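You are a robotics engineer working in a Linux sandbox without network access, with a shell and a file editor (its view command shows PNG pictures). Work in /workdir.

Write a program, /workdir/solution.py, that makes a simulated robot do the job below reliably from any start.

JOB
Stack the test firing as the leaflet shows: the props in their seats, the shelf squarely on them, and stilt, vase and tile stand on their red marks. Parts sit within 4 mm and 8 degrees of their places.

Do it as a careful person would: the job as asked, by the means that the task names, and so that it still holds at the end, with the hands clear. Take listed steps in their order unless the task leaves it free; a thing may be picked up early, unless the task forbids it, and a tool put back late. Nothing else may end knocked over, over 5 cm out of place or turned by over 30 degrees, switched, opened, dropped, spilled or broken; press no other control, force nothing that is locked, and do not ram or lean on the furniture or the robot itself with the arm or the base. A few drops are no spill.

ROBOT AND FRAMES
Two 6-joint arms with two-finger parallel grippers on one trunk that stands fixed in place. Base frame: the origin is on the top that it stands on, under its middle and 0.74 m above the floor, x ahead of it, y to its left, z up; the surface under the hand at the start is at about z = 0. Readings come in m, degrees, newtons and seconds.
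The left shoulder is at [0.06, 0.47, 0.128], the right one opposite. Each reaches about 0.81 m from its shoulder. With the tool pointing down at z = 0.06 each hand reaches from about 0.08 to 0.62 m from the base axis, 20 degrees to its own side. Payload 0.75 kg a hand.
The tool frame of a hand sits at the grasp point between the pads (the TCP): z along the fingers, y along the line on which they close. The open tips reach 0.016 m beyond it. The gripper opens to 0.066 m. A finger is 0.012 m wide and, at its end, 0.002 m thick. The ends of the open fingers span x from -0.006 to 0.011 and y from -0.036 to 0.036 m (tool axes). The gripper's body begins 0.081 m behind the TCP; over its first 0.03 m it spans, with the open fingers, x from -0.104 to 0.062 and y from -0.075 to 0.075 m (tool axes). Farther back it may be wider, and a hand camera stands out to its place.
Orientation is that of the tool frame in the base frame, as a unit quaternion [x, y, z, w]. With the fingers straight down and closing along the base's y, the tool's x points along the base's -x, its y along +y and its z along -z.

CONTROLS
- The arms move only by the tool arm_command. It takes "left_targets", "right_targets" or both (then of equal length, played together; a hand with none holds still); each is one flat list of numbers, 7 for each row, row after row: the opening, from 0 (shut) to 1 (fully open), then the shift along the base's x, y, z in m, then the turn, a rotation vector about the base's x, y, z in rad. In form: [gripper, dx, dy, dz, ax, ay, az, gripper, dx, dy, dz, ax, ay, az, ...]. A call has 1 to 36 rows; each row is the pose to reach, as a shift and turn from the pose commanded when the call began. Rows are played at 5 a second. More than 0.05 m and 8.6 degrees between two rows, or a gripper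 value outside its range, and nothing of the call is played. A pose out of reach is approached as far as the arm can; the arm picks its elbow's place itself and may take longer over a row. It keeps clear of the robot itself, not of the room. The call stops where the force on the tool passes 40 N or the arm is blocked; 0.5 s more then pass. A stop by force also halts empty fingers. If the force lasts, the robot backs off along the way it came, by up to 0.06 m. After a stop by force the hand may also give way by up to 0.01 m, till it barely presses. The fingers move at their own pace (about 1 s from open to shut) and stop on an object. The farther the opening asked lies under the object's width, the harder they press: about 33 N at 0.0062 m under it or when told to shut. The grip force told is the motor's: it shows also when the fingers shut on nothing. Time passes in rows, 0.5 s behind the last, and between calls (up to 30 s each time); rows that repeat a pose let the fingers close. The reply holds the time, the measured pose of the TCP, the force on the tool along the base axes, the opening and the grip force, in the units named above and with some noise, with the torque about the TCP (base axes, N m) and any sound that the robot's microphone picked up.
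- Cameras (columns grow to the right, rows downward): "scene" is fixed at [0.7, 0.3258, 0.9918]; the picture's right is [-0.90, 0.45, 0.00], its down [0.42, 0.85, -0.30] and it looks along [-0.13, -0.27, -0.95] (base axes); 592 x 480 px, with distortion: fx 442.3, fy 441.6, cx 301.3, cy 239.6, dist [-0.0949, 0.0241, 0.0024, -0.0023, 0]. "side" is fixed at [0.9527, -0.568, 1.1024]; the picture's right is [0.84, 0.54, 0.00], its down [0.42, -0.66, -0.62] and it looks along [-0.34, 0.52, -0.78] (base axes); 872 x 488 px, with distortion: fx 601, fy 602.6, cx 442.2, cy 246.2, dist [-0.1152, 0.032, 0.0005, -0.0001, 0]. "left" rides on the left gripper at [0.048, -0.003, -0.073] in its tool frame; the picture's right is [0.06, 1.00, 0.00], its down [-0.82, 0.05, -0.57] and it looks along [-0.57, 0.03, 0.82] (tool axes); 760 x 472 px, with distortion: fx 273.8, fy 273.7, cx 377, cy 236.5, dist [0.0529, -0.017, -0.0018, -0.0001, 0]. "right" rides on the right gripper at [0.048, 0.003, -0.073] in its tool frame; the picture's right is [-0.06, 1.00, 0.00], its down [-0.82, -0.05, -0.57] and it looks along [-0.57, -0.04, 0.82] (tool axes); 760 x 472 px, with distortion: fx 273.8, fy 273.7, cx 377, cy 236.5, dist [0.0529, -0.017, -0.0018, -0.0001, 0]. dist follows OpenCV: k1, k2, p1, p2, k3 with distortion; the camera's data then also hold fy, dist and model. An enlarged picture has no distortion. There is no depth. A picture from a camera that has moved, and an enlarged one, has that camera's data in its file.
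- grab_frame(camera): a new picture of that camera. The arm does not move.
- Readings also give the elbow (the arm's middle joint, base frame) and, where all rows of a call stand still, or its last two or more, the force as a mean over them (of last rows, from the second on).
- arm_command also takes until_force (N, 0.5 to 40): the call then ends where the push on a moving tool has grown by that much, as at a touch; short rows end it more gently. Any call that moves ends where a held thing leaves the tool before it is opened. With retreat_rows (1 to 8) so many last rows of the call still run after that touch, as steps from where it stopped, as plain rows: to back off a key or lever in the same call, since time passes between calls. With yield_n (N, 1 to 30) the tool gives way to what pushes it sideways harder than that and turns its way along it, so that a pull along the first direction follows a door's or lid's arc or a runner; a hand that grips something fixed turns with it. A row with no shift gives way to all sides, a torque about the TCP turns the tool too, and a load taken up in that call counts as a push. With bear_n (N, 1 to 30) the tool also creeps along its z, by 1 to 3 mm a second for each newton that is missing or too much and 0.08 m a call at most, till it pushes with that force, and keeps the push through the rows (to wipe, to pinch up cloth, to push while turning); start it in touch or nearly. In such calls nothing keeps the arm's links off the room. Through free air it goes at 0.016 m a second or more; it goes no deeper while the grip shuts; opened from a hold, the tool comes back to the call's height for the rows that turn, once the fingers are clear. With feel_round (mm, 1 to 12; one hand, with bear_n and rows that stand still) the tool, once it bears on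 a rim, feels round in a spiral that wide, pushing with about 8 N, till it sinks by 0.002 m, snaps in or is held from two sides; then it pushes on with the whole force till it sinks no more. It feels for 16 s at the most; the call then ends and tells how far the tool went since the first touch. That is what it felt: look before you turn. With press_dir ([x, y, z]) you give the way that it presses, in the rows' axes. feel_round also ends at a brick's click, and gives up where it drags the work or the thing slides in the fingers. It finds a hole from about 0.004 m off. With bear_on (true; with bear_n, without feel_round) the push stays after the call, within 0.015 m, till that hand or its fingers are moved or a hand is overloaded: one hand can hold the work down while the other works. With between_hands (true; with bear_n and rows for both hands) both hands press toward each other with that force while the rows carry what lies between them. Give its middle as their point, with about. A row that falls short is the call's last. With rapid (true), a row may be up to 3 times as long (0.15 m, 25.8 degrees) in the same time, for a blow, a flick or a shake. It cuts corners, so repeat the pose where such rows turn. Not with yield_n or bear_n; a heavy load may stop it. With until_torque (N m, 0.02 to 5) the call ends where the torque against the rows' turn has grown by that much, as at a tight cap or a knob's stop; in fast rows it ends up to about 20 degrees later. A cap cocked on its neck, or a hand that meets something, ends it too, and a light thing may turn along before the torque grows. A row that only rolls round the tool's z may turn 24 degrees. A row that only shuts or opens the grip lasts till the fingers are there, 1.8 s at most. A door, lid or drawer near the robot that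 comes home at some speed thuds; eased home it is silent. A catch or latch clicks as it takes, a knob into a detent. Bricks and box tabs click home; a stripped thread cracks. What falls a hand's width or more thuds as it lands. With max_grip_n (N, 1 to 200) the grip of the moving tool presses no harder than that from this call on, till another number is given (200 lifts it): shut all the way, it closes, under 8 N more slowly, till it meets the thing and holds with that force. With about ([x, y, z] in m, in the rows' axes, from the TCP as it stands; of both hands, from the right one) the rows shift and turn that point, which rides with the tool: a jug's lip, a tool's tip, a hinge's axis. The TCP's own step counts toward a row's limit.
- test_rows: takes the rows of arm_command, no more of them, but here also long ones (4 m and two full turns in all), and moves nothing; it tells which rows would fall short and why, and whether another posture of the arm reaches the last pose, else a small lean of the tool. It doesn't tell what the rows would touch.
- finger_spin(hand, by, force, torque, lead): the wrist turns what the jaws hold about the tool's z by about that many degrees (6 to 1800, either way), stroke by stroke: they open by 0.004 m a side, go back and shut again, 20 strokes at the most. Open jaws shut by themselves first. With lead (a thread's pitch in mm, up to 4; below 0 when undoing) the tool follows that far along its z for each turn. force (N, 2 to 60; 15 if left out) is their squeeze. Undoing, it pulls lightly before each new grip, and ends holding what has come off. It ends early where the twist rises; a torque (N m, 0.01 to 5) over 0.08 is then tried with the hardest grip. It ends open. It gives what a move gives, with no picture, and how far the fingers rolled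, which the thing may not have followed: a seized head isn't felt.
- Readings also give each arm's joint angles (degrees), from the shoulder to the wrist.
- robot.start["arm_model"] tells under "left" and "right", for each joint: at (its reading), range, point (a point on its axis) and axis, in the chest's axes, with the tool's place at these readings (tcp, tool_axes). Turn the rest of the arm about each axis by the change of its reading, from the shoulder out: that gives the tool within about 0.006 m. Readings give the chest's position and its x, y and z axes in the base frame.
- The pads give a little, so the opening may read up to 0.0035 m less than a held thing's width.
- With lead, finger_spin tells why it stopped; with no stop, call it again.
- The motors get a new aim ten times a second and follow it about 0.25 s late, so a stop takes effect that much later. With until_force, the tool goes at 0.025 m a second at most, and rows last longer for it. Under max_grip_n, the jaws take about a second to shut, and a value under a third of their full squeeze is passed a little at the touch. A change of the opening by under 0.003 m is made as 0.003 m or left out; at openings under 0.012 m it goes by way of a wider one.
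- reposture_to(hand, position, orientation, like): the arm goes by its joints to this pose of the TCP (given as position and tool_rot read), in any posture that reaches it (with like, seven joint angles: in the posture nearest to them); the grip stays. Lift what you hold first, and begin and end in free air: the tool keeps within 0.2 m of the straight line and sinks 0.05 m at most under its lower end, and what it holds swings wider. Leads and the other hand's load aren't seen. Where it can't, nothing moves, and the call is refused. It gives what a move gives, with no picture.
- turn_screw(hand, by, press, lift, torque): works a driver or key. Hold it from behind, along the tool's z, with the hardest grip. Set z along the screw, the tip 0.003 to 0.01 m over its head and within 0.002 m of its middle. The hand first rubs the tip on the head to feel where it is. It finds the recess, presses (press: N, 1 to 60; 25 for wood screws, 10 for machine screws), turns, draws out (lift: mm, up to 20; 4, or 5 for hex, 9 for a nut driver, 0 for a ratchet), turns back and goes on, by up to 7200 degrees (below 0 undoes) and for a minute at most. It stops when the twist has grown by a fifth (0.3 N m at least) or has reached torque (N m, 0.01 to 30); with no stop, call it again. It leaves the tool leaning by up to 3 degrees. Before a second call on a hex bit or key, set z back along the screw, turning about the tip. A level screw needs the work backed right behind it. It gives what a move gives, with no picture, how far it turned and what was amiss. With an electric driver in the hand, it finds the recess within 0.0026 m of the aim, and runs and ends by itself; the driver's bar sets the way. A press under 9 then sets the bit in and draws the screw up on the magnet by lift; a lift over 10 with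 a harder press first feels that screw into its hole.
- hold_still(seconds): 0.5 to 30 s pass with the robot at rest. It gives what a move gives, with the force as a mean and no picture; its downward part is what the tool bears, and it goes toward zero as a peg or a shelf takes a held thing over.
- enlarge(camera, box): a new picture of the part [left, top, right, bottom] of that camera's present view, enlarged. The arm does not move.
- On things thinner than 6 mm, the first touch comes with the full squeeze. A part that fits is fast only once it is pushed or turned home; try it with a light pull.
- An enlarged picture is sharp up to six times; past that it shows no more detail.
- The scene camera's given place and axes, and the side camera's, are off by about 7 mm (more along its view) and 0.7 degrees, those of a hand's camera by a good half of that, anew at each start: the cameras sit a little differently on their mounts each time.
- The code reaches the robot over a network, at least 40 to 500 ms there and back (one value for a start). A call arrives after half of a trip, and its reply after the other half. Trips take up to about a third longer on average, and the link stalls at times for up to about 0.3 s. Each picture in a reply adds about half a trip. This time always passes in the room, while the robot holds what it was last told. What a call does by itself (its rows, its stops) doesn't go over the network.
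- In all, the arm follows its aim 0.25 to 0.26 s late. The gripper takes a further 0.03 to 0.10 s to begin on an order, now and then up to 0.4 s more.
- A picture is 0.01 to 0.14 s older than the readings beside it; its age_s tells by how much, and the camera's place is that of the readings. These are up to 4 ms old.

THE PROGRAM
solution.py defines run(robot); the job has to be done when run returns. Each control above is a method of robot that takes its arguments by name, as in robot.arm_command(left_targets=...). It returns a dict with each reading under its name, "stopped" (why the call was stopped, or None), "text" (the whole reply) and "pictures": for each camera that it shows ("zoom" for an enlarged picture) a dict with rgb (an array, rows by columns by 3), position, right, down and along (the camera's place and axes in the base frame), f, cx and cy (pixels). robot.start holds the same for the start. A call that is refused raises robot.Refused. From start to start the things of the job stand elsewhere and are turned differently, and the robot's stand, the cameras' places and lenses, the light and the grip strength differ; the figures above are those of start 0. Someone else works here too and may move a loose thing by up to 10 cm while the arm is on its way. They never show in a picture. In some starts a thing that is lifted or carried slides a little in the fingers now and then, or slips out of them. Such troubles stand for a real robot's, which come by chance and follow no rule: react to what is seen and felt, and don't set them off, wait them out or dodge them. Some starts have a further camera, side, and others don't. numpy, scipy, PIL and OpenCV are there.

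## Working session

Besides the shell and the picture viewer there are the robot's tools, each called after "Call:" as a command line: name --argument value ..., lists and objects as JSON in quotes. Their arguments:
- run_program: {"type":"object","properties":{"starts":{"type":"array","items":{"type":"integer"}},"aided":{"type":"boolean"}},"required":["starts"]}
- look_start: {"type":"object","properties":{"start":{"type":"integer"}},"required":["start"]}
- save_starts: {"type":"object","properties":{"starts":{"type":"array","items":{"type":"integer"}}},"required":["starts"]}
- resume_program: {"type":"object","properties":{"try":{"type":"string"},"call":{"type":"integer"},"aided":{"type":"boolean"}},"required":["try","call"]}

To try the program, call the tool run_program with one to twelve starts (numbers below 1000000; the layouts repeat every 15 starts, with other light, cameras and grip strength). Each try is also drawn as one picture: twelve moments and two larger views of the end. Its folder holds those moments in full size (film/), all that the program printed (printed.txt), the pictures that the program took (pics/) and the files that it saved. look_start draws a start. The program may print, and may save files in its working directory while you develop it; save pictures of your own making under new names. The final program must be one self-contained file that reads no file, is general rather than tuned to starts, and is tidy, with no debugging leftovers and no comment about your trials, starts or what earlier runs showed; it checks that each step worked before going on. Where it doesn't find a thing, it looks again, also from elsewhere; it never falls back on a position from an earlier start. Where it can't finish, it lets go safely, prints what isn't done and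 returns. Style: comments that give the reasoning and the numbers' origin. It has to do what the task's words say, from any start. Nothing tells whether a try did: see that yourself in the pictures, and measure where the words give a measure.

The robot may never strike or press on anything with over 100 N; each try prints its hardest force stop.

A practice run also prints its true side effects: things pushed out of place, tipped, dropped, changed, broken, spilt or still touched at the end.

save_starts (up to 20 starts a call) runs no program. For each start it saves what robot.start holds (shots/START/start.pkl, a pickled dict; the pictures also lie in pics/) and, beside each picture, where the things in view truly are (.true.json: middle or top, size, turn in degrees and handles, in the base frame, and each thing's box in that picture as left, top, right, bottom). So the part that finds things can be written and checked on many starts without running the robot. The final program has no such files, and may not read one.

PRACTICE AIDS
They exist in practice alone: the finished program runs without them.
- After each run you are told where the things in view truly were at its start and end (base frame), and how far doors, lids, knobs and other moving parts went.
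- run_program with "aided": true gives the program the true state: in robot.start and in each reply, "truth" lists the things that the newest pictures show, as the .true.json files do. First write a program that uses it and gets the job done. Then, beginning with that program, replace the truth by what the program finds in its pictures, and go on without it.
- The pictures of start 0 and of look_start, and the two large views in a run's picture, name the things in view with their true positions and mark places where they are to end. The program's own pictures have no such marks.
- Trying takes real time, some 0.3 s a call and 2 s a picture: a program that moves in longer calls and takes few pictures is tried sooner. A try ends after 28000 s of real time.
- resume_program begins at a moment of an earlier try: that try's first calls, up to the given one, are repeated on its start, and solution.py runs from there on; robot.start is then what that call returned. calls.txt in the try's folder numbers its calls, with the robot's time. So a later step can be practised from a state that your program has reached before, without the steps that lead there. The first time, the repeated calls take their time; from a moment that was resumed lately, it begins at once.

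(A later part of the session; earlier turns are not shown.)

Call:
run_program --starts '[146,147,148,149,150,151,152,153,154,155,156,157]' --aided false

```text
start 146: the program ran to its end; ended at 819 s after 416 calls; force stops 0; side effects: none; picture: runs/054_start146/film.png
truly, at the start (base frame, m): kiln prop middle [0.54, -0.205, 0.044], turned 90.0 degrees; kiln prop middle [0.528, -0.143, 0.044], turned 90.0 degrees; kiln prop middle [0.54, -0.081, 0.044], turned 90.0 degrees; crown stilt middle [0.54, 0.25, 0.019], turned 90.0 degrees; glazed tea bowl middle [0.54, 0.345, 0.03], turned 90.0 degrees; slotted kiln shelf middle [0.4, 0.325, 0.047], turned 90.0 degrees; glazed bud vase middle [0.385, -0.2, 0.047], turned 90.0 degrees; tile stand middle [0.457, -0.11, 0.021], turned 90.0 degrees; dipped test tile middle [0.37, -0.06, 0.042], turned 90.0 degrees; dipped test tile middle [0.37, -0.12, 0.042], turned 90.0 degrees; test firing leaflet middle [0.18, 0.077, 0.133], turned 93.0 degrees; kiln floor slab middle [0.435, 0.09, 0.027], turned 90.0 degrees; kiln ware board middle [0.455, 0.09, 0.021], turned 90.0 degrees
truly, at the end (base frame, m): kiln prop middle [0.477, 0.028, 0.07], turned 153.0 degrees; kiln prop middle [0.388, 0.091, 0.07], turned 162.0 degrees; kiln prop middle [0.477, 0.152, 0.07], turned -50.0 degrees; crown stilt middle [0.453, 0.09, 0.049], turned -31.0 degrees; glazed tea bowl middle [0.454, 0.091, 0.074], turned -41.0 degrees; slotted kiln shelf middle [0.436, 0.09, 0.107], turned 90.0 degrees; glazed bud vase middle [0.399, 0.089, 0.147], turned -50.0 degrees; tile stand middle [0.476, 0.089, 0.121], turned 90.0 degrees; dipped test tile middle [0.475, 0.071, 0.142], turned 90.0 degrees; dipped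 test tile middle [0.476, 0.106, 0.142], turned 90.0 degrees

start 147: the program ran to its end; ended at 810 s after 423 calls; force stops 0; side effects: none; picture: runs/054_start147/film.png
truly, at the start (base frame, m): kiln prop middle [0.54, -0.205, 0.044], turned 90.0 degrees; kiln prop middle [0.528, -0.143, 0.044], turned 90.0 degrees; kiln prop middle [0.54, -0.081, 0.044], turned 90.0 degrees; crown stilt middle [0.54, 0.25, 0.019], turned 90.0 degrees; glazed tea bowl middle [0.54, 0.345, 0.03], turned 90.0 degrees; slotted kiln shelf middle [0.4, 0.325, 0.047], turned 90.0 degrees; glazed bud vase middle [0.385, -0.2, 0.047], turned 90.0 degrees; tile stand middle [0.457, -0.11, 0.021], turned 90.0 degrees; dipped test tile middle [0.37, -0.06, 0.042], turned 90.0 degrees; dipped test tile middle [0.37, -0.12, 0.042], turned 90.0 degrees; test firing leaflet middle [0.176, 0.074, 0.133], turned 86.0 degrees; kiln floor slab middle [0.435, 0.09, 0.027], turned 90.0 degrees; kiln ware board middle [0.455, 0.09, 0.021], turned 90.0 degrees
truly, at the end (base frame, m): kiln prop middle [0.477, 0.028, 0.07], turned 41.0 degrees; kiln prop middle [0.389, 0.09, 0.07], turned 120.0 degrees; kiln prop middle [0.477, 0.152, 0.07], turned -110.0 degrees; crown stilt middle [0.454, 0.09, 0.049], turned -150.0 degrees; glazed tea bowl middle [0.454, 0.09, 0.074], turned 151.0 degrees; slotted kiln shelf middle [0.436, 0.09, 0.107], turned 90.0 degrees; glazed bud vase middle [0.4, 0.09, 0.147], turned -40.0 degrees; tile stand middle [0.476, 0.089, 0.121], turned 90.0 degrees; dipped test tile middle [0.475, 0.071, 0.142], turned 90.0 degrees; dipped test tile middle [0.475, 0.107, 0.142], turned 90.0 degrees

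start 148: the program ran to its end; ended at 751 s after 374 calls; force stops 0; side effects: none; picture: runs/054_start148/film.png
truly, at the start (base frame, m): kiln prop middle [0.54, -0.205, 0.044], turned 90.0 degrees; kiln prop middle [0.528, -0.143, 0.044], turned 90.0 degrees; kiln prop middle [0.54, -0.081, 0.044], turned 90.0 degrees; crown stilt middle [0.54, 0.25, 0.019], turned 90.0 degrees; glazed tea bowl middle [0.54, 0.345, 0.03], turned 90.0 degrees; slotted kiln shelf middle [0.4, 0.325, 0.047], turned 90.0 degrees; glazed bud vase middle [0.385, -0.2, 0.047], turned 90.0 degrees; tile stand middle [0.457, -0.11, 0.021], turned 90.0 degrees; dipped test tile middle [0.37, -0.06, 0.042], turned 90.0 degrees; dipped test tile middle [0.37, -0.12, 0.042], turned 90.0 degrees; test firing leaflet middle [0.172, 0.124, 0.133], turned 94.0 degrees; kiln floor slab middle [0.435, 0.09, 0.027], turned 90.0 degrees; kiln ware board middle [0.455, 0.09, 0.021], turned 90.0 degrees
truly, at the end (base frame, m): kiln prop middle [0.389, 0.09, 0.07], turned 80.0 degrees; kiln prop middle [0.478, 0.028, 0.07], turned 72.0 degrees; kiln prop middle [0.477, 0.152, 0.07], turned 30.0 degrees; crown stilt middle [0.453, 0.09, 0.049], turned -150.0 degrees; glazed tea bowl middle [0.454, 0.09, 0.074], turned -160.0 degrees; slotted kiln shelf middle [0.435, 0.091, 0.107], turned 90.0 degrees; glazed bud vase middle [0.398, 0.091, 0.147], turned 61.0 degrees; tile stand middle [0.475, 0.092, 0.121], turned 91.0 degrees; dipped test tile middle [0.475, 0.074, 0.142], turned 89.0 degrees; dipped test tile middle [0.475, 0.11, 0.142], turned 90.0 degrees

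start 149: the program ran to its end; ended at 839 s after 391 calls; force stops 0; side effects: none; picture: runs/054_start149/film.png
truly, at the start (base frame, m): kiln prop middle [0.54, -0.205, 0.044], turned 90.0 degrees; kiln prop middle [0.528, -0.143, 0.044], turned 90.0 degrees; kiln prop middle [0.54, -0.081, 0.044], turned 90.0 degrees; crown stilt middle [0.54, 0.25, 0.019], turned 90.0 degrees; glazed tea bowl middle [0.54, 0.345, 0.03], turned 90.0 degrees; slotted kiln shelf middle [0.4, 0.325, 0.047], turned 90.0 degrees; glazed bud vase middle [0.385, -0.2, 0.047], turned 90.0 degrees; tile stand middle [0.457, -0.11, 0.021], turned 90.0 degrees; dipped test tile middle [0.37, -0.06, 0.042], turned 90.0 degrees; dipped test tile middle [0.37, -0.12, 0.042], turned 90.0 degrees; test firing leaflet middle [0.193, 0.155, 0.133], turned 88.0 degrees; kiln floor slab middle [0.435, 0.09, 0.027], turned 90.0 degrees; kiln ware board middle [0.455, 0.09, 0.021], turned 90.0 degrees
truly, at the end (base frame, m): kiln prop middle [0.478, 0.028, 0.07], turned 169.0 degrees; kiln prop middle [0.388, 0.09, 0.07], turned 168.0 degrees; kiln prop middle [0.478, 0.152, 0.07], turned 100.0 degrees; crown stilt middle [0.453, 0.09, 0.049], turned -30.0 degrees; glazed tea bowl middle [0.453, 0.089, 0.074], turned -120.0 degrees; slotted kiln shelf middle [0.435, 0.091, 0.107], turned 90.0 degrees; glazed bud vase middle [0.399, 0.091, 0.147], turned 1.0 degrees; tile stand middle [0.475, 0.091, 0.121], turned 89.0 degrees; dipped test tile middle [0.475, 0.073, 0.142], turned 89.0 degrees; dipped test tile middle [0.476, 0.109, 0.142], turned 89.0 degrees; test firing leaflet middle [0.193, 0.155, 0.133], turned 88.0 degrees

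start 150: the program ran to its end; ended at 728 s after 407 calls; force stops 0; side effects: none; picture: runs/054_start150/film.png
truly, at the start (base frame, m): kiln prop middle [0.54, -0.205, 0.044], turned 90.0 degrees; kiln prop middle [0.528, -0.143, 0.044], turned 90.0 degrees; kiln prop middle [0.54, -0.081, 0.044], turned 90.0 degrees; crown stilt middle [0.54, 0.25, 0.019], turned 90.0 degrees; glazed tea bowl middle [0.54, 0.345, 0.03], turned 90.0 degrees; slotted kiln shelf middle [0.4, 0.325, 0.047], turned 90.0 degrees; glazed bud vase middle [0.385, -0.2, 0.047], turned 90.0 degrees; tile stand middle [0.457, -0.11, 0.021], turned 90.0 degrees; dipped test tile middle [0.37, -0.06, 0.042], turned 90.0 degrees; dipped test tile middle [0.37, -0.12, 0.042], turned 90.0 degrees; test firing leaflet middle [0.181, 0.025, 0.133], turned 89.0 degrees; kiln floor slab middle [0.435, 0.09, 0.027], turned 90.0 degrees; kiln ware board middle [0.455, 0.09, 0.021], turned 90.0 degrees
truly, at the end (base frame, m): kiln prop middle [0.388, 0.09, 0.07], turned -159.0 degrees; kiln prop middle [0.477, 0.028, 0.07], turned 169.0 degrees; kiln prop middle [0.478, 0.152, 0.07], turned 10.0 degrees; crown stilt middle [0.453, 0.09, 0.049], turned -32.0 degrees; glazed tea bowl middle [0.454, 0.09, 0.074], turned 156.0 degrees; slotted kiln shelf middle [0.435, 0.091, 0.107], turned 90.0 degrees; glazed bud vase middle [0.398, 0.09, 0.147], turned 1.0 degrees; tile stand middle [0.475, 0.093, 0.121], turned 91.0 degrees; dipped test tile middle [0.475, 0.075, 0.142], turned 90.0 degrees; dipped test tile middle [0.475, 0.111, 0.142], turned 92.0 degrees

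start 151: the program ran to its end; ended at 809 s after 448 calls; force stops 0; side effects: none; picture: runs/054_start151/film.png
truly, at the start (base frame, m): kiln prop middle [0.54, -0.205, 0.044], turned 90.0 degrees; kiln prop middle [0.528, -0.143, 0.044], turned 90.0 degrees; kiln prop middle [0.54, -0.081, 0.044], turned 90.0 degrees; crown stilt middle [0.54, 0.25, 0.019], turned 90.0 degrees; glazed tea bowl middle [0.54, 0.345, 0.03], turned 90.0 degrees; slotted kiln shelf middle [0.4, 0.325, 0.047], turned 90.0 degrees; glazed bud vase middle [0.385, -0.2, 0.047], turned 90.0 degrees; tile stand middle [0.457, -0.11, 0.021], turned 90.0 degrees; dipped test tile middle [0.37, -0.06, 0.042], turned 90.0 degrees; dipped test tile middle [0.37, -0.12, 0.042], turned 90.0 degrees; test firing leaflet middle [0.19, 0.134, 0.133], turned 88.0 degrees; kiln floor slab middle [0.435, 0.09, 0.027], turned 90.0 degrees; kiln ware board middle [0.455, 0.09, 0.021], turned 90.0 degrees
truly, at the end (base frame, m): kiln prop middle [0.478, 0.028, 0.07], turned 158.0 degrees; kiln prop middle [0.389, 0.09, 0.07], turned 163.0 degrees; kiln prop middle [0.478, 0.152, 0.07], turned 159.0 degrees; crown stilt middle [0.453, 0.089, 0.049], turned -31.0 degrees; glazed tea bowl middle [0.453, 0.089, 0.074], turned 79.0 degrees; slotted kiln shelf middle [0.436, 0.09, 0.107], turned 90.0 degrees; glazed bud vase middle [0.4, 0.091, 0.147], turned 0.0 degrees; tile stand middle [0.475, 0.09, 0.121], turned 89.0 degrees; dipped test tile middle [0.474, 0.072, 0.142], turned 89.0 degrees; dipped test tile middle [0.475, 0.108, 0.142], turned 87.0 degrees

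start 152: the program ran to its end; ended at 770 s after 406 calls; force stops 0; side effects: none; picture: runs/054_start152/film.png
truly, at the start (base frame, m): kiln prop middle [0.54, -0.205, 0.044], turned 90.0 degrees; kiln prop middle [0.528, -0.143, 0.044], turned 90.0 degrees; kiln prop middle [0.54, -0.081, 0.044], turned 90.0 degrees; crown stilt middle [0.54, 0.25, 0.019], turned 90.0 degrees; glazed tea bowl middle [0.54, 0.345, 0.03], turned 90.0 degrees; slotted kiln shelf middle [0.4, 0.325, 0.047], turned 90.0 degrees; glazed bud vase middle [0.385, -0.2, 0.047], turned 90.0 degrees; tile stand middle [0.457, -0.11, 0.021], turned 90.0 degrees; dipped test tile middle [0.37, -0.06, 0.042], turned 90.0 degrees; dipped test tile middle [0.37, -0.12, 0.042], turned 90.0 degrees; test firing leaflet middle [0.167, 0.078, 0.133], turned 93.0 degrees; kiln floor slab middle [0.435, 0.09, 0.027], turned 90.0 degrees; kiln ware board middle [0.455, 0.09, 0.021], turned 90.0 degrees
truly, at the end (base frame, m): kiln prop middle [0.477, 0.028, 0.07], turned 160.0 degrees; kiln prop middle [0.388, 0.09, 0.07], turned 165.0 degrees; kiln prop middle [0.477, 0.153, 0.07], turned 59.0 degrees; crown stilt middle [0.453, 0.09, 0.049], turned 89.0 degrees; glazed tea bowl middle [0.454, 0.089, 0.074], turned -90.0 degrees; slotted kiln shelf middle [0.436, 0.089, 0.107], turned 90.0 degrees; glazed bud vase middle [0.399, 0.09, 0.147], turned -33.0 degrees; tile stand middle [0.476, 0.09, 0.121], turned 90.0 degrees; dipped test tile middle [0.477, 0.072, 0.142], turned 89.0 degrees; dipped test tile middle [0.476, 0.108, 0.142], turned 90.0 degrees
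Looking again, since the stilt is not where it was.

start 153: the program ran to its end; ended at 831 s after 443 calls; force stops 0; side effects: none; picture: runs/054_start153/film.png
truly, at the start (base frame, m): kiln prop middle [0.54, -0.205, 0.044], turned 90.0 degrees; kiln prop middle [0.528, -0.143, 0.044], turned 90.0 degrees; kiln prop middle [0.54, -0.081, 0.044], turned 90.0 degrees; crown stilt middle [0.54, 0.25, 0.019], turned 90.0 degrees; glazed tea bowl middle [0.54, 0.345, 0.03], turned 90.0 degrees; slotted kiln shelf middle [0.4, 0.325, 0.047], turned 90.0 degrees; glazed bud vase middle [0.385, -0.2, 0.047], turned 90.0 degrees; tile stand middle [0.457, -0.11, 0.021], turned 90.0 degrees; dipped test tile middle [0.37, -0.06, 0.042], turned 90.0 degrees; dipped test tile middle [0.37, -0.12, 0.042], turned 90.0 degrees; kiln floor slab middle [0.435, 0.09, 0.027], turned 90.0 degrees; test firing leaflet middle [0.167, 0.009, 0.133], turned 89.0 degrees; kiln ware board middle [0.455, 0.09, 0.021], turned 90.0 degrees
truly, at the end (base frame, m): kiln prop middle [0.388, 0.09, 0.07], turned 51.0 degrees; kiln prop middle [0.477, 0.028, 0.07], turned 41.0 degrees; kiln prop middle [0.478, 0.152, 0.07], turned -101.0 degrees; crown stilt middle [0.453, 0.089, 0.049], turned -150.0 degrees; glazed tea bowl middle [0.454, 0.089, 0.074], turned -39.0 degrees; slotted kiln shelf middle [0.436, 0.089, 0.107], turned 90.0 degrees; glazed bud vase middle [0.397, 0.09, 0.147], turned 21.0 degrees; tile stand middle [0.476, 0.089, 0.121], turned 91.0 degrees; dipped test tile middle [0.476, 0.072, 0.142], turned 91.0 degrees; dipped test tile middle [0.476, 0.108, 0.142], turned 90.0 degrees
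Looking again, since the stilt is not where it was.

start 154: the program ran to its end; ended at 747 s after 392 calls; force stops 0; side effects: none; picture: runs/054_start154/film.png
truly, at the start (base frame, m): kiln prop middle [0.54, -0.205, 0.044], turned 90.0 degrees; kiln prop middle [0.528, -0.143, 0.044], turned 90.0 degrees; kiln prop middle [0.54, -0.081, 0.044], turned 90.0 degrees; crown stilt middle [0.54, 0.25, 0.019], turned 90.0 degrees; glazed tea bowl middle [0.54, 0.345, 0.03], turned 90.0 degrees; slotted kiln shelf middle [0.4, 0.325, 0.047], turned 90.0 degrees; glazed bud vase middle [0.385, -0.2, 0.047], turned 90.0 degrees; tile stand middle [0.457, -0.11, 0.021], turned 90.0 degrees; dipped test tile middle [0.37, -0.06, 0.042], turned 90.0 degrees; dipped test tile middle [0.37, -0.12, 0.042], turned 90.0 degrees; test firing leaflet middle [0.181, 0.018, 0.133], turned 94.0 degrees; kiln floor slab middle [0.435, 0.09, 0.027], turned 90.0 degrees; kiln ware board middle [0.455, 0.09, 0.021], turned 90.0 degrees
truly, at the end (base frame, m): kiln prop middle [0.477, 0.028, 0.07], turned 144.0 degrees; kiln prop middle [0.388, 0.09, 0.07], turned 160.0 degrees; kiln prop middle [0.477, 0.152, 0.07], turned 91.0 degrees; crown stilt middle [0.454, 0.089, 0.049], turned -149.0 degrees; glazed tea bowl middle [0.454, 0.089, 0.074], turned -99.0 degrees; slotted kiln shelf middle [0.435, 0.089, 0.107], turned 90.0 degrees; glazed bud vase middle [0.397, 0.09, 0.147], turned -20.0 degrees; tile stand middle [0.475, 0.09, 0.121], turned 90.0 degrees; dipped test tile middle [0.475, 0.072, 0.142], turned 90.0 degrees; dipped test tile middle [0.475, 0.108, 0.142], turned 91.0 degrees

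start 155: the program ran to its end; ended at 1203 s after 567 calls; force stops 0; side effects: none; picture: runs/054_start155/film.png
truly, at the start (base frame, m): kiln prop middle [0.54, -0.205, 0.044], turned 90.0 degrees; kiln prop middle [0.528, -0.143, 0.044], turned 90.0 degrees; kiln prop middle [0.54, -0.081, 0.044], turned 90.0 degrees; crown stilt middle [0.54, 0.25, 0.019], turned 90.0 degrees; glazed tea bowl middle [0.54, 0.345, 0.03], turned 90.0 degrees; slotted kiln shelf middle [0.4, 0.325, 0.047], turned 90.0 degrees; glazed bud vase middle [0.385, -0.2, 0.047], turned 90.0 degrees; tile stand middle [0.457, -0.11, 0.021], turned 90.0 degrees; dipped test tile middle [0.37, -0.06, 0.042], turned 90.0 degrees; dipped test tile middle [0.37, -0.12, 0.042], turned 90.0 degrees; test firing leaflet middle [0.168, 0.058, 0.133], turned 87.0 degrees; kiln floor slab middle [0.435, 0.09, 0.027], turned 90.0 degrees; kiln ware board middle [0.455, 0.09, 0.021], turned 90.0 degrees
truly, at the end (base frame, m): kiln prop middle [0.478, 0.028, 0.07], turned 166.0 degrees; kiln prop middle [0.389, 0.09, 0.07], turned 167.0 degrees; kiln prop middle [0.478, 0.152, 0.07], turned 95.0 degrees; crown stilt middle [0.455, 0.089, 0.049], turned -148.0 degrees; glazed tea bowl middle [0.454, 0.09, 0.074], turned 160.0 degrees; slotted kiln shelf middle [0.436, 0.089, 0.107], turned 90.0 degrees; glazed bud vase middle [0.399, 0.091, 0.147], turned 65.0 degrees; tile stand middle [0.475, 0.089, 0.121], turned 91.0 degrees; dipped test tile middle [0.475, 0.07, 0.142], turned 91.0 degrees; dipped test tile middle [0.476, 0.106, 0.142], turned 91.0 degrees
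Looking again, since the right arm stopped: stopped in row 7 (right hand): the held thing left the tool; the commanded pose is now the measured one.

start 156: the program ran to its end; ended at 829 s after 495 calls; force stops 0; side effects: none; picture: runs/054_start156/film.png
truly, at the start (base frame, m): kiln prop middle [0.54, -0.205, 0.044], turned 90.0 degrees; kiln prop middle [0.528, -0.143, 0.044], turned 90.0 degrees; kiln prop middle [0.54, -0.081, 0.044], turned 90.0 degrees; crown stilt middle [0.54, 0.25, 0.019], turned 90.0 degrees; glazed tea bowl middle [0.54, 0.345, 0.03], turned 90.0 degrees; slotted kiln shelf middle [0.4, 0.325, 0.047], turned 90.0 degrees; glazed bud vase middle [0.385, -0.2, 0.047], turned 90.0 degrees; tile stand middle [0.457, -0.11, 0.021], turned 90.0 degrees; dipped test tile middle [0.37, -0.06, 0.042], turned 90.0 degrees; dipped test tile middle [0.37, -0.12, 0.042], turned 90.0 degrees; test firing leaflet middle [0.174, 0.041, 0.133], turned 85.0 degrees; kiln floor slab middle [0.435, 0.09, 0.027], turned 90.0 degrees; kiln ware board middle [0.455, 0.09, 0.021], turned 90.0 degrees
truly, at the end (base frame, m): kiln prop middle [0.389, 0.09, 0.07], turned 70.0 degrees; kiln prop middle [0.477, 0.028, 0.07], turned 70.0 degrees; kiln prop middle [0.477, 0.153, 0.07], turned -99.0 degrees; crown stilt middle [0.454, 0.091, 0.049], turned -31.0 degrees; glazed tea bowl middle [0.453, 0.09, 0.074], turned 109.0 degrees; slotted kiln shelf middle [0.436, 0.091, 0.107], turned 90.0 degrees; glazed bud vase middle [0.399, 0.091, 0.147], turned 90.0 degrees; tile stand middle [0.475, 0.091, 0.121], turned 90.0 degrees; dipped test tile middle [0.475, 0.073, 0.142], turned 90.0 degrees; dipped test tile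 middle [0.475, 0.109, 0.142], turned 90.0 degrees
Looking again, since the stilt is not where it was.

start 157: the program ran to its end; ended at 873 s after 453 calls; force stops 0; side effects: none; picture: runs/054_start157/film.png
truly, at the start (base frame, m): kiln prop middle [0.54, -0.205, 0.044], turned 90.0 degrees; kiln prop middle [0.528, -0.143, 0.044], turned 90.0 degrees; kiln prop middle [0.54, -0.081, 0.044], turned 90.0 degrees; crown stilt middle [0.54, 0.25, 0.019], turned 90.0 degrees; glazed tea bowl middle [0.54, 0.345, 0.03], turned 90.0 degrees; slotted kiln shelf middle [0.4, 0.325, 0.047], turned 90.0 degrees; glazed bud vase middle [0.385, -0.2, 0.047], turned 90.0 degrees; tile stand middle [0.457, -0.11, 0.021], turned 90.0 degrees; dipped test tile middle [0.37, -0.06, 0.042], turned 90.0 degrees; dipped test tile middle [0.37, -0.12, 0.042], turned 90.0 degrees; test firing leaflet middle [0.188, 0.105, 0.133], turned 90.0 degrees; kiln floor slab middle [0.435, 0.09, 0.027], turned 90.0 degrees; kiln ware board middle [0.455, 0.09, 0.021], turned 90.0 degrees
truly, at the end (base frame, m): kiln prop middle [0.477, 0.028, 0.07], turned 120.0 degrees; kiln prop middle [0.388, 0.09, 0.07], turned 130.0 degrees; kiln prop middle [0.477, 0.152, 0.07], turned 120.0 degrees; crown stilt middle [0.453, 0.09, 0.049], turned -30.0 degrees; glazed tea bowl middle [0.453, 0.09, 0.074], turned -10.0 degrees; slotted kiln shelf middle [0.436, 0.089, 0.107], turned 90.0 degrees; glazed bud vase middle [0.399, 0.091, 0.147], turned 160.0 degrees; tile stand middle [0.475, 0.089, 0.121], turned 90.0 degrees; dipped test tile middle [0.476, 0.071, 0.142], turned 90.0 degrees; dipped test tile middle [0.476, 0.108, 0.142], turned 90.0 degrees
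Looking again, since the stilt is not where it was.
```

View /workdir/runs/054_start155/film.png

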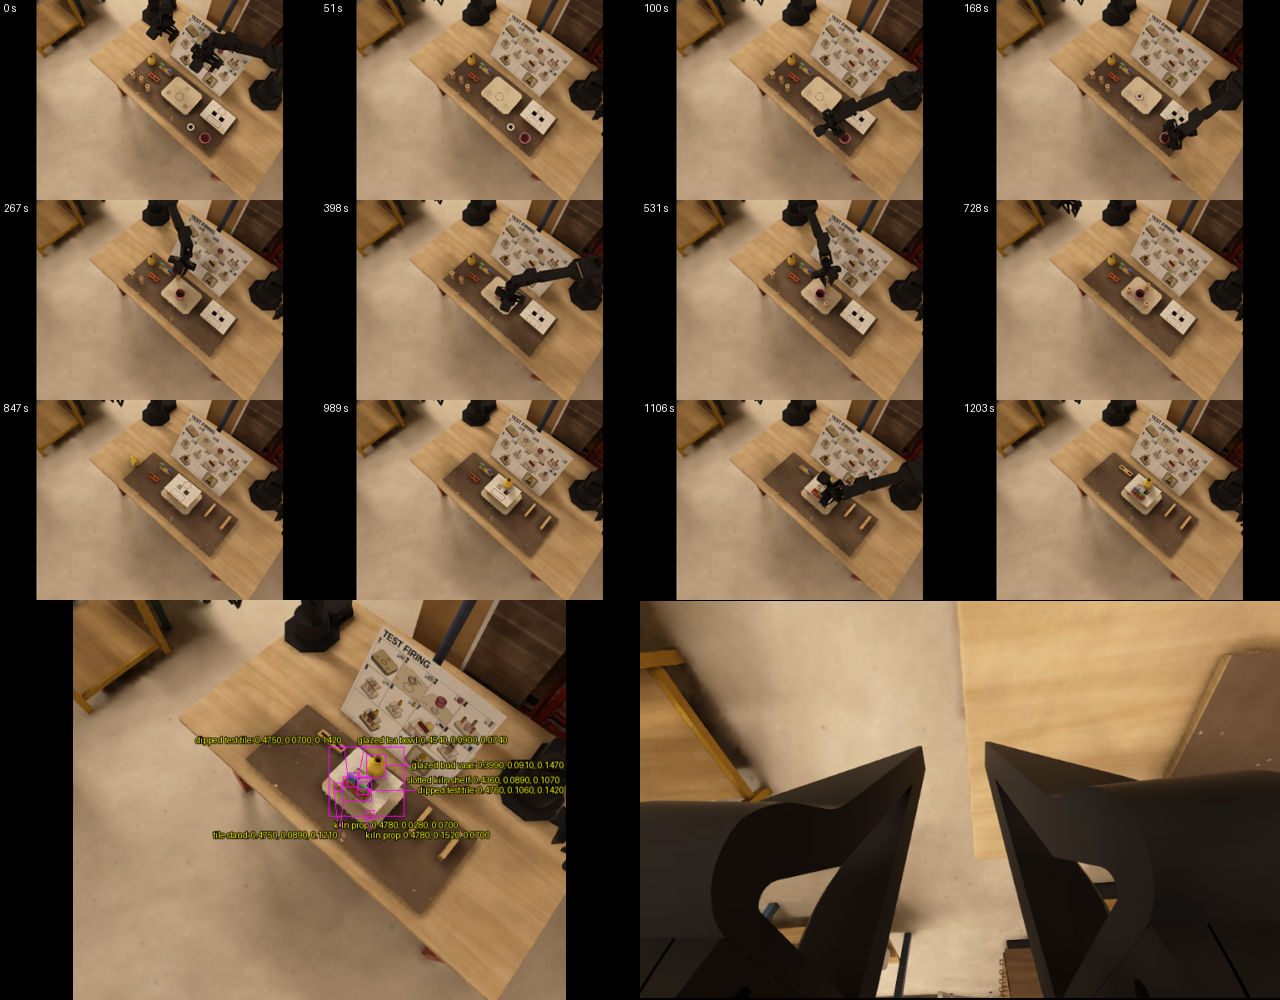

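```bash
cd /workdir; grep -n "reposture" runs/054_start155/calls.txt; ls runs/054_start155/pics | wc -l; ls runs/054_start155/pics | tr '\n' ' ' | cut -c1-3000; grep -l "left the tool" runs/*/printed.txt | tr '\n' ' '; grep -h "left the tool" runs/0[345]*/printed.txt | cut -c1-170
```

```text
13:13 28.7 s reposture_to
22:22 52.5 s reposture_to
389:389 833.4 s reposture_to
588
000_left.json 000_left.png 000_right.json 000_right.png 000_scene.json 000_scene.png 000_side.json 000_side.png 005_scene.json 005_scene.png 006_zoom.json 006_zoom.png 007_zoom.json 007_zoom.png 008_zoom.json 008_zoom.png 009_zoom.json 009_zoom.png 011_zoom.json 011_zoom.png 012_zoom.json 012_zoom.png 013_zoom.json 013_zoom.png 014_zoom.json 014_zoom.png 015_zoom.json 015_zoom.png 018_zoom.json 018_zoom.png 021_left.json 021_left.png 023_left.json 023_left.png 026_left.json 026_left.png 030_zoom.json 030_zoom.png 034_right.json 034_right.png 037_right.json 037_right.png 039_right.json 039_right.png 047_left.json 047_left.png 049_left.json 049_left.png 052_left.json 052_left.png 057_left.json 057_left.png 062_left.json 062_left.png 063_zoom.json 063_zoom.png 065_left.json 065_left.png 066_zoom.json 066_zoom.png 069_left.json 069_left.png 070_zoom.json 070_zoom.png 073_left.json 073_left.png 078_scene.json 078_scene.png 079_zoom.json 079_zoom.png 080_zoom.json 080_zoom.png 081_zoom.json 081_zoom.png 082_zoom.json 082_zoom.png 083_zoom.json 083_zoom.png 087_left.json 087_left.png 089_left.json 089_left.png 091_left.json 091_left.png 095_left.json 095_left.png 101_left.json 101_left.png 103_zoom.json 103_zoom.png 105_left.json 105_left.png 106_zoom.json 106_zoom.png 109_left.json 109_left.png 110_zoom.json 110_zoom.png 113_left.json 113_left.png 114_zoom.json 114_zoom.png 117_left.json 117_left.png 121_scene.json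 121_scene.png 122_zoom.json 122_zoom.png 123_zoom.json 123_zoom.png 124_zoom.json 124_zoom.png 125_zoom.json 125_zoom.png 130_right.json 130_right.png 132_right.json 132_right.png 135_right.json 135_right.png 139_right.json 139_right.png 140_zoom.json 140_zoom.png 142_right.json 142_right.png 143_zoom.json 143_zoom.png 147_right.json 147_right.png 148_zoom.json 148_zoom.png 151_right.json 151_right.png 152_zoom.json 152_zoom.png 154_right.json 154_right.png 155_zoom.json 155_zoom.png 159_right.json 159_right.png 163_scene.json 163_scene.png 164_zoom.json 164_zoom.png 165_zoom.json 165_zoom.png 166_zoom.json 166_zoom.png 167_zoom.json 167_zoom.png 168_zoom.json 168_zoom.png 173_left.json 173_left.png 175_left.json 175_left.png 178_left.json 178_left.png 182_left.json 182_left.png 183_zoom.json 183_zoom.png 185_left.json 185_left.png 186_zoom.json 186_zoom.png 189_left.json 189_left.png 190_zoom.json 190_zoom.png 195_left.json 195_left.png 196_zoom.json 196_zoom.png 199_left.json 199_left.png 200_zoom.json 200_zoom.png 204_left.json 204_left.png 205_zoom.json 205_zoom.png 209_left.json 209_left.png 210_zoom.json 210_zoom.png 214_left.json 214_left.png 215_zoom.json 215_zoom.png 218_left.json 218_left.png 219_zoom.json 219_zoom.png 224_left.json 224_left.png 225_zoom.json 225_zoom.png 228_left.json 228_left.png 229_zoom.json 229_zoom.png 232_left.json 232_left.png 233_zoom.json 233_zoom.png 237_left.json 237_left.png 238_zoom.json 238_zoom.png 242_left.json 242_left.png 243_zoom.json 243_zoom.png 246_left.json 246_left.png 250_scene.json 250_sc
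runs/032_start6/printed.txt runs/033_start29/printed.txt runs/039_start67/printed.txt runs/040_start1/printed.txt runs/040_start10/printed.txt runs/042_start84/printed.txt runs/043_start5/printed.txt runs/046_start106/printed.txt runs/046_start99/printed.txt runs/047_start122/printed.txt runs/050_start117/printed.txt runs/050_start84/printed.txt runs/052_start127/printed.txt runs/054_start155/printed.txt the right arm stopped: stopped in row 6 (right hand): the held thing left the tool; the commanded pose is now the measured one
Looking again, since the right arm stopped: stopped in row 7 (right hand): the held thing left the tool; the commanded pose is now the measured one.
Looking again, since the right arm stopped: stopped in row 9 (right hand): the held thing left the tool; the commanded pose is now the measured one.
Looking again, since the right arm stopped: stopped in row 7 (right hand): the held thing left the tool; the commanded pose is now the measured one.
Looking again, since the right arm stopped: stopped in row 20 (right hand): the held thing left the tool; the commanded pose is now the measured one.
Looking again, since the left arm stopped: stopped in row 16 (left hand): the held thing left the tool; the commanded pose is now the measured one.
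Looking again, since the left arm stopped: stopped in row 14 (left hand): the held thing left the tool; the commanded pose is now the measured one.
Looking again, since the left arm stopped: stopped in row 6 (left hand): the held thing left the tool; the commanded pose is now the measured one.
Looking again, since the left arm stopped: stopped in row 8 (left hand): the held thing left the tool; the commanded pose is now the measured one.
Looking again, since the left arm stopped: stopped in row 31 (left hand): the held thing left the tool; the commanded pose is now the measured one.
Looking again, since the right arm stopped: stopped in row 6 (right hand): the held thing left the tool; the commanded pose is now the measured one.
Looking again, since the right arm stopped: stopped in row 10 (right hand): the held thing left the tool; the commanded pose is now the measured one.
Looking again, since the right arm stopped: stopped in row 6 (right hand): the held thing left the tool; the commanded pose is now the measured one.
Looking again, since the right arm stopped: stopped in row 7 (right hand): the held thing left the tool; the commanded pose is now the measured one.
```

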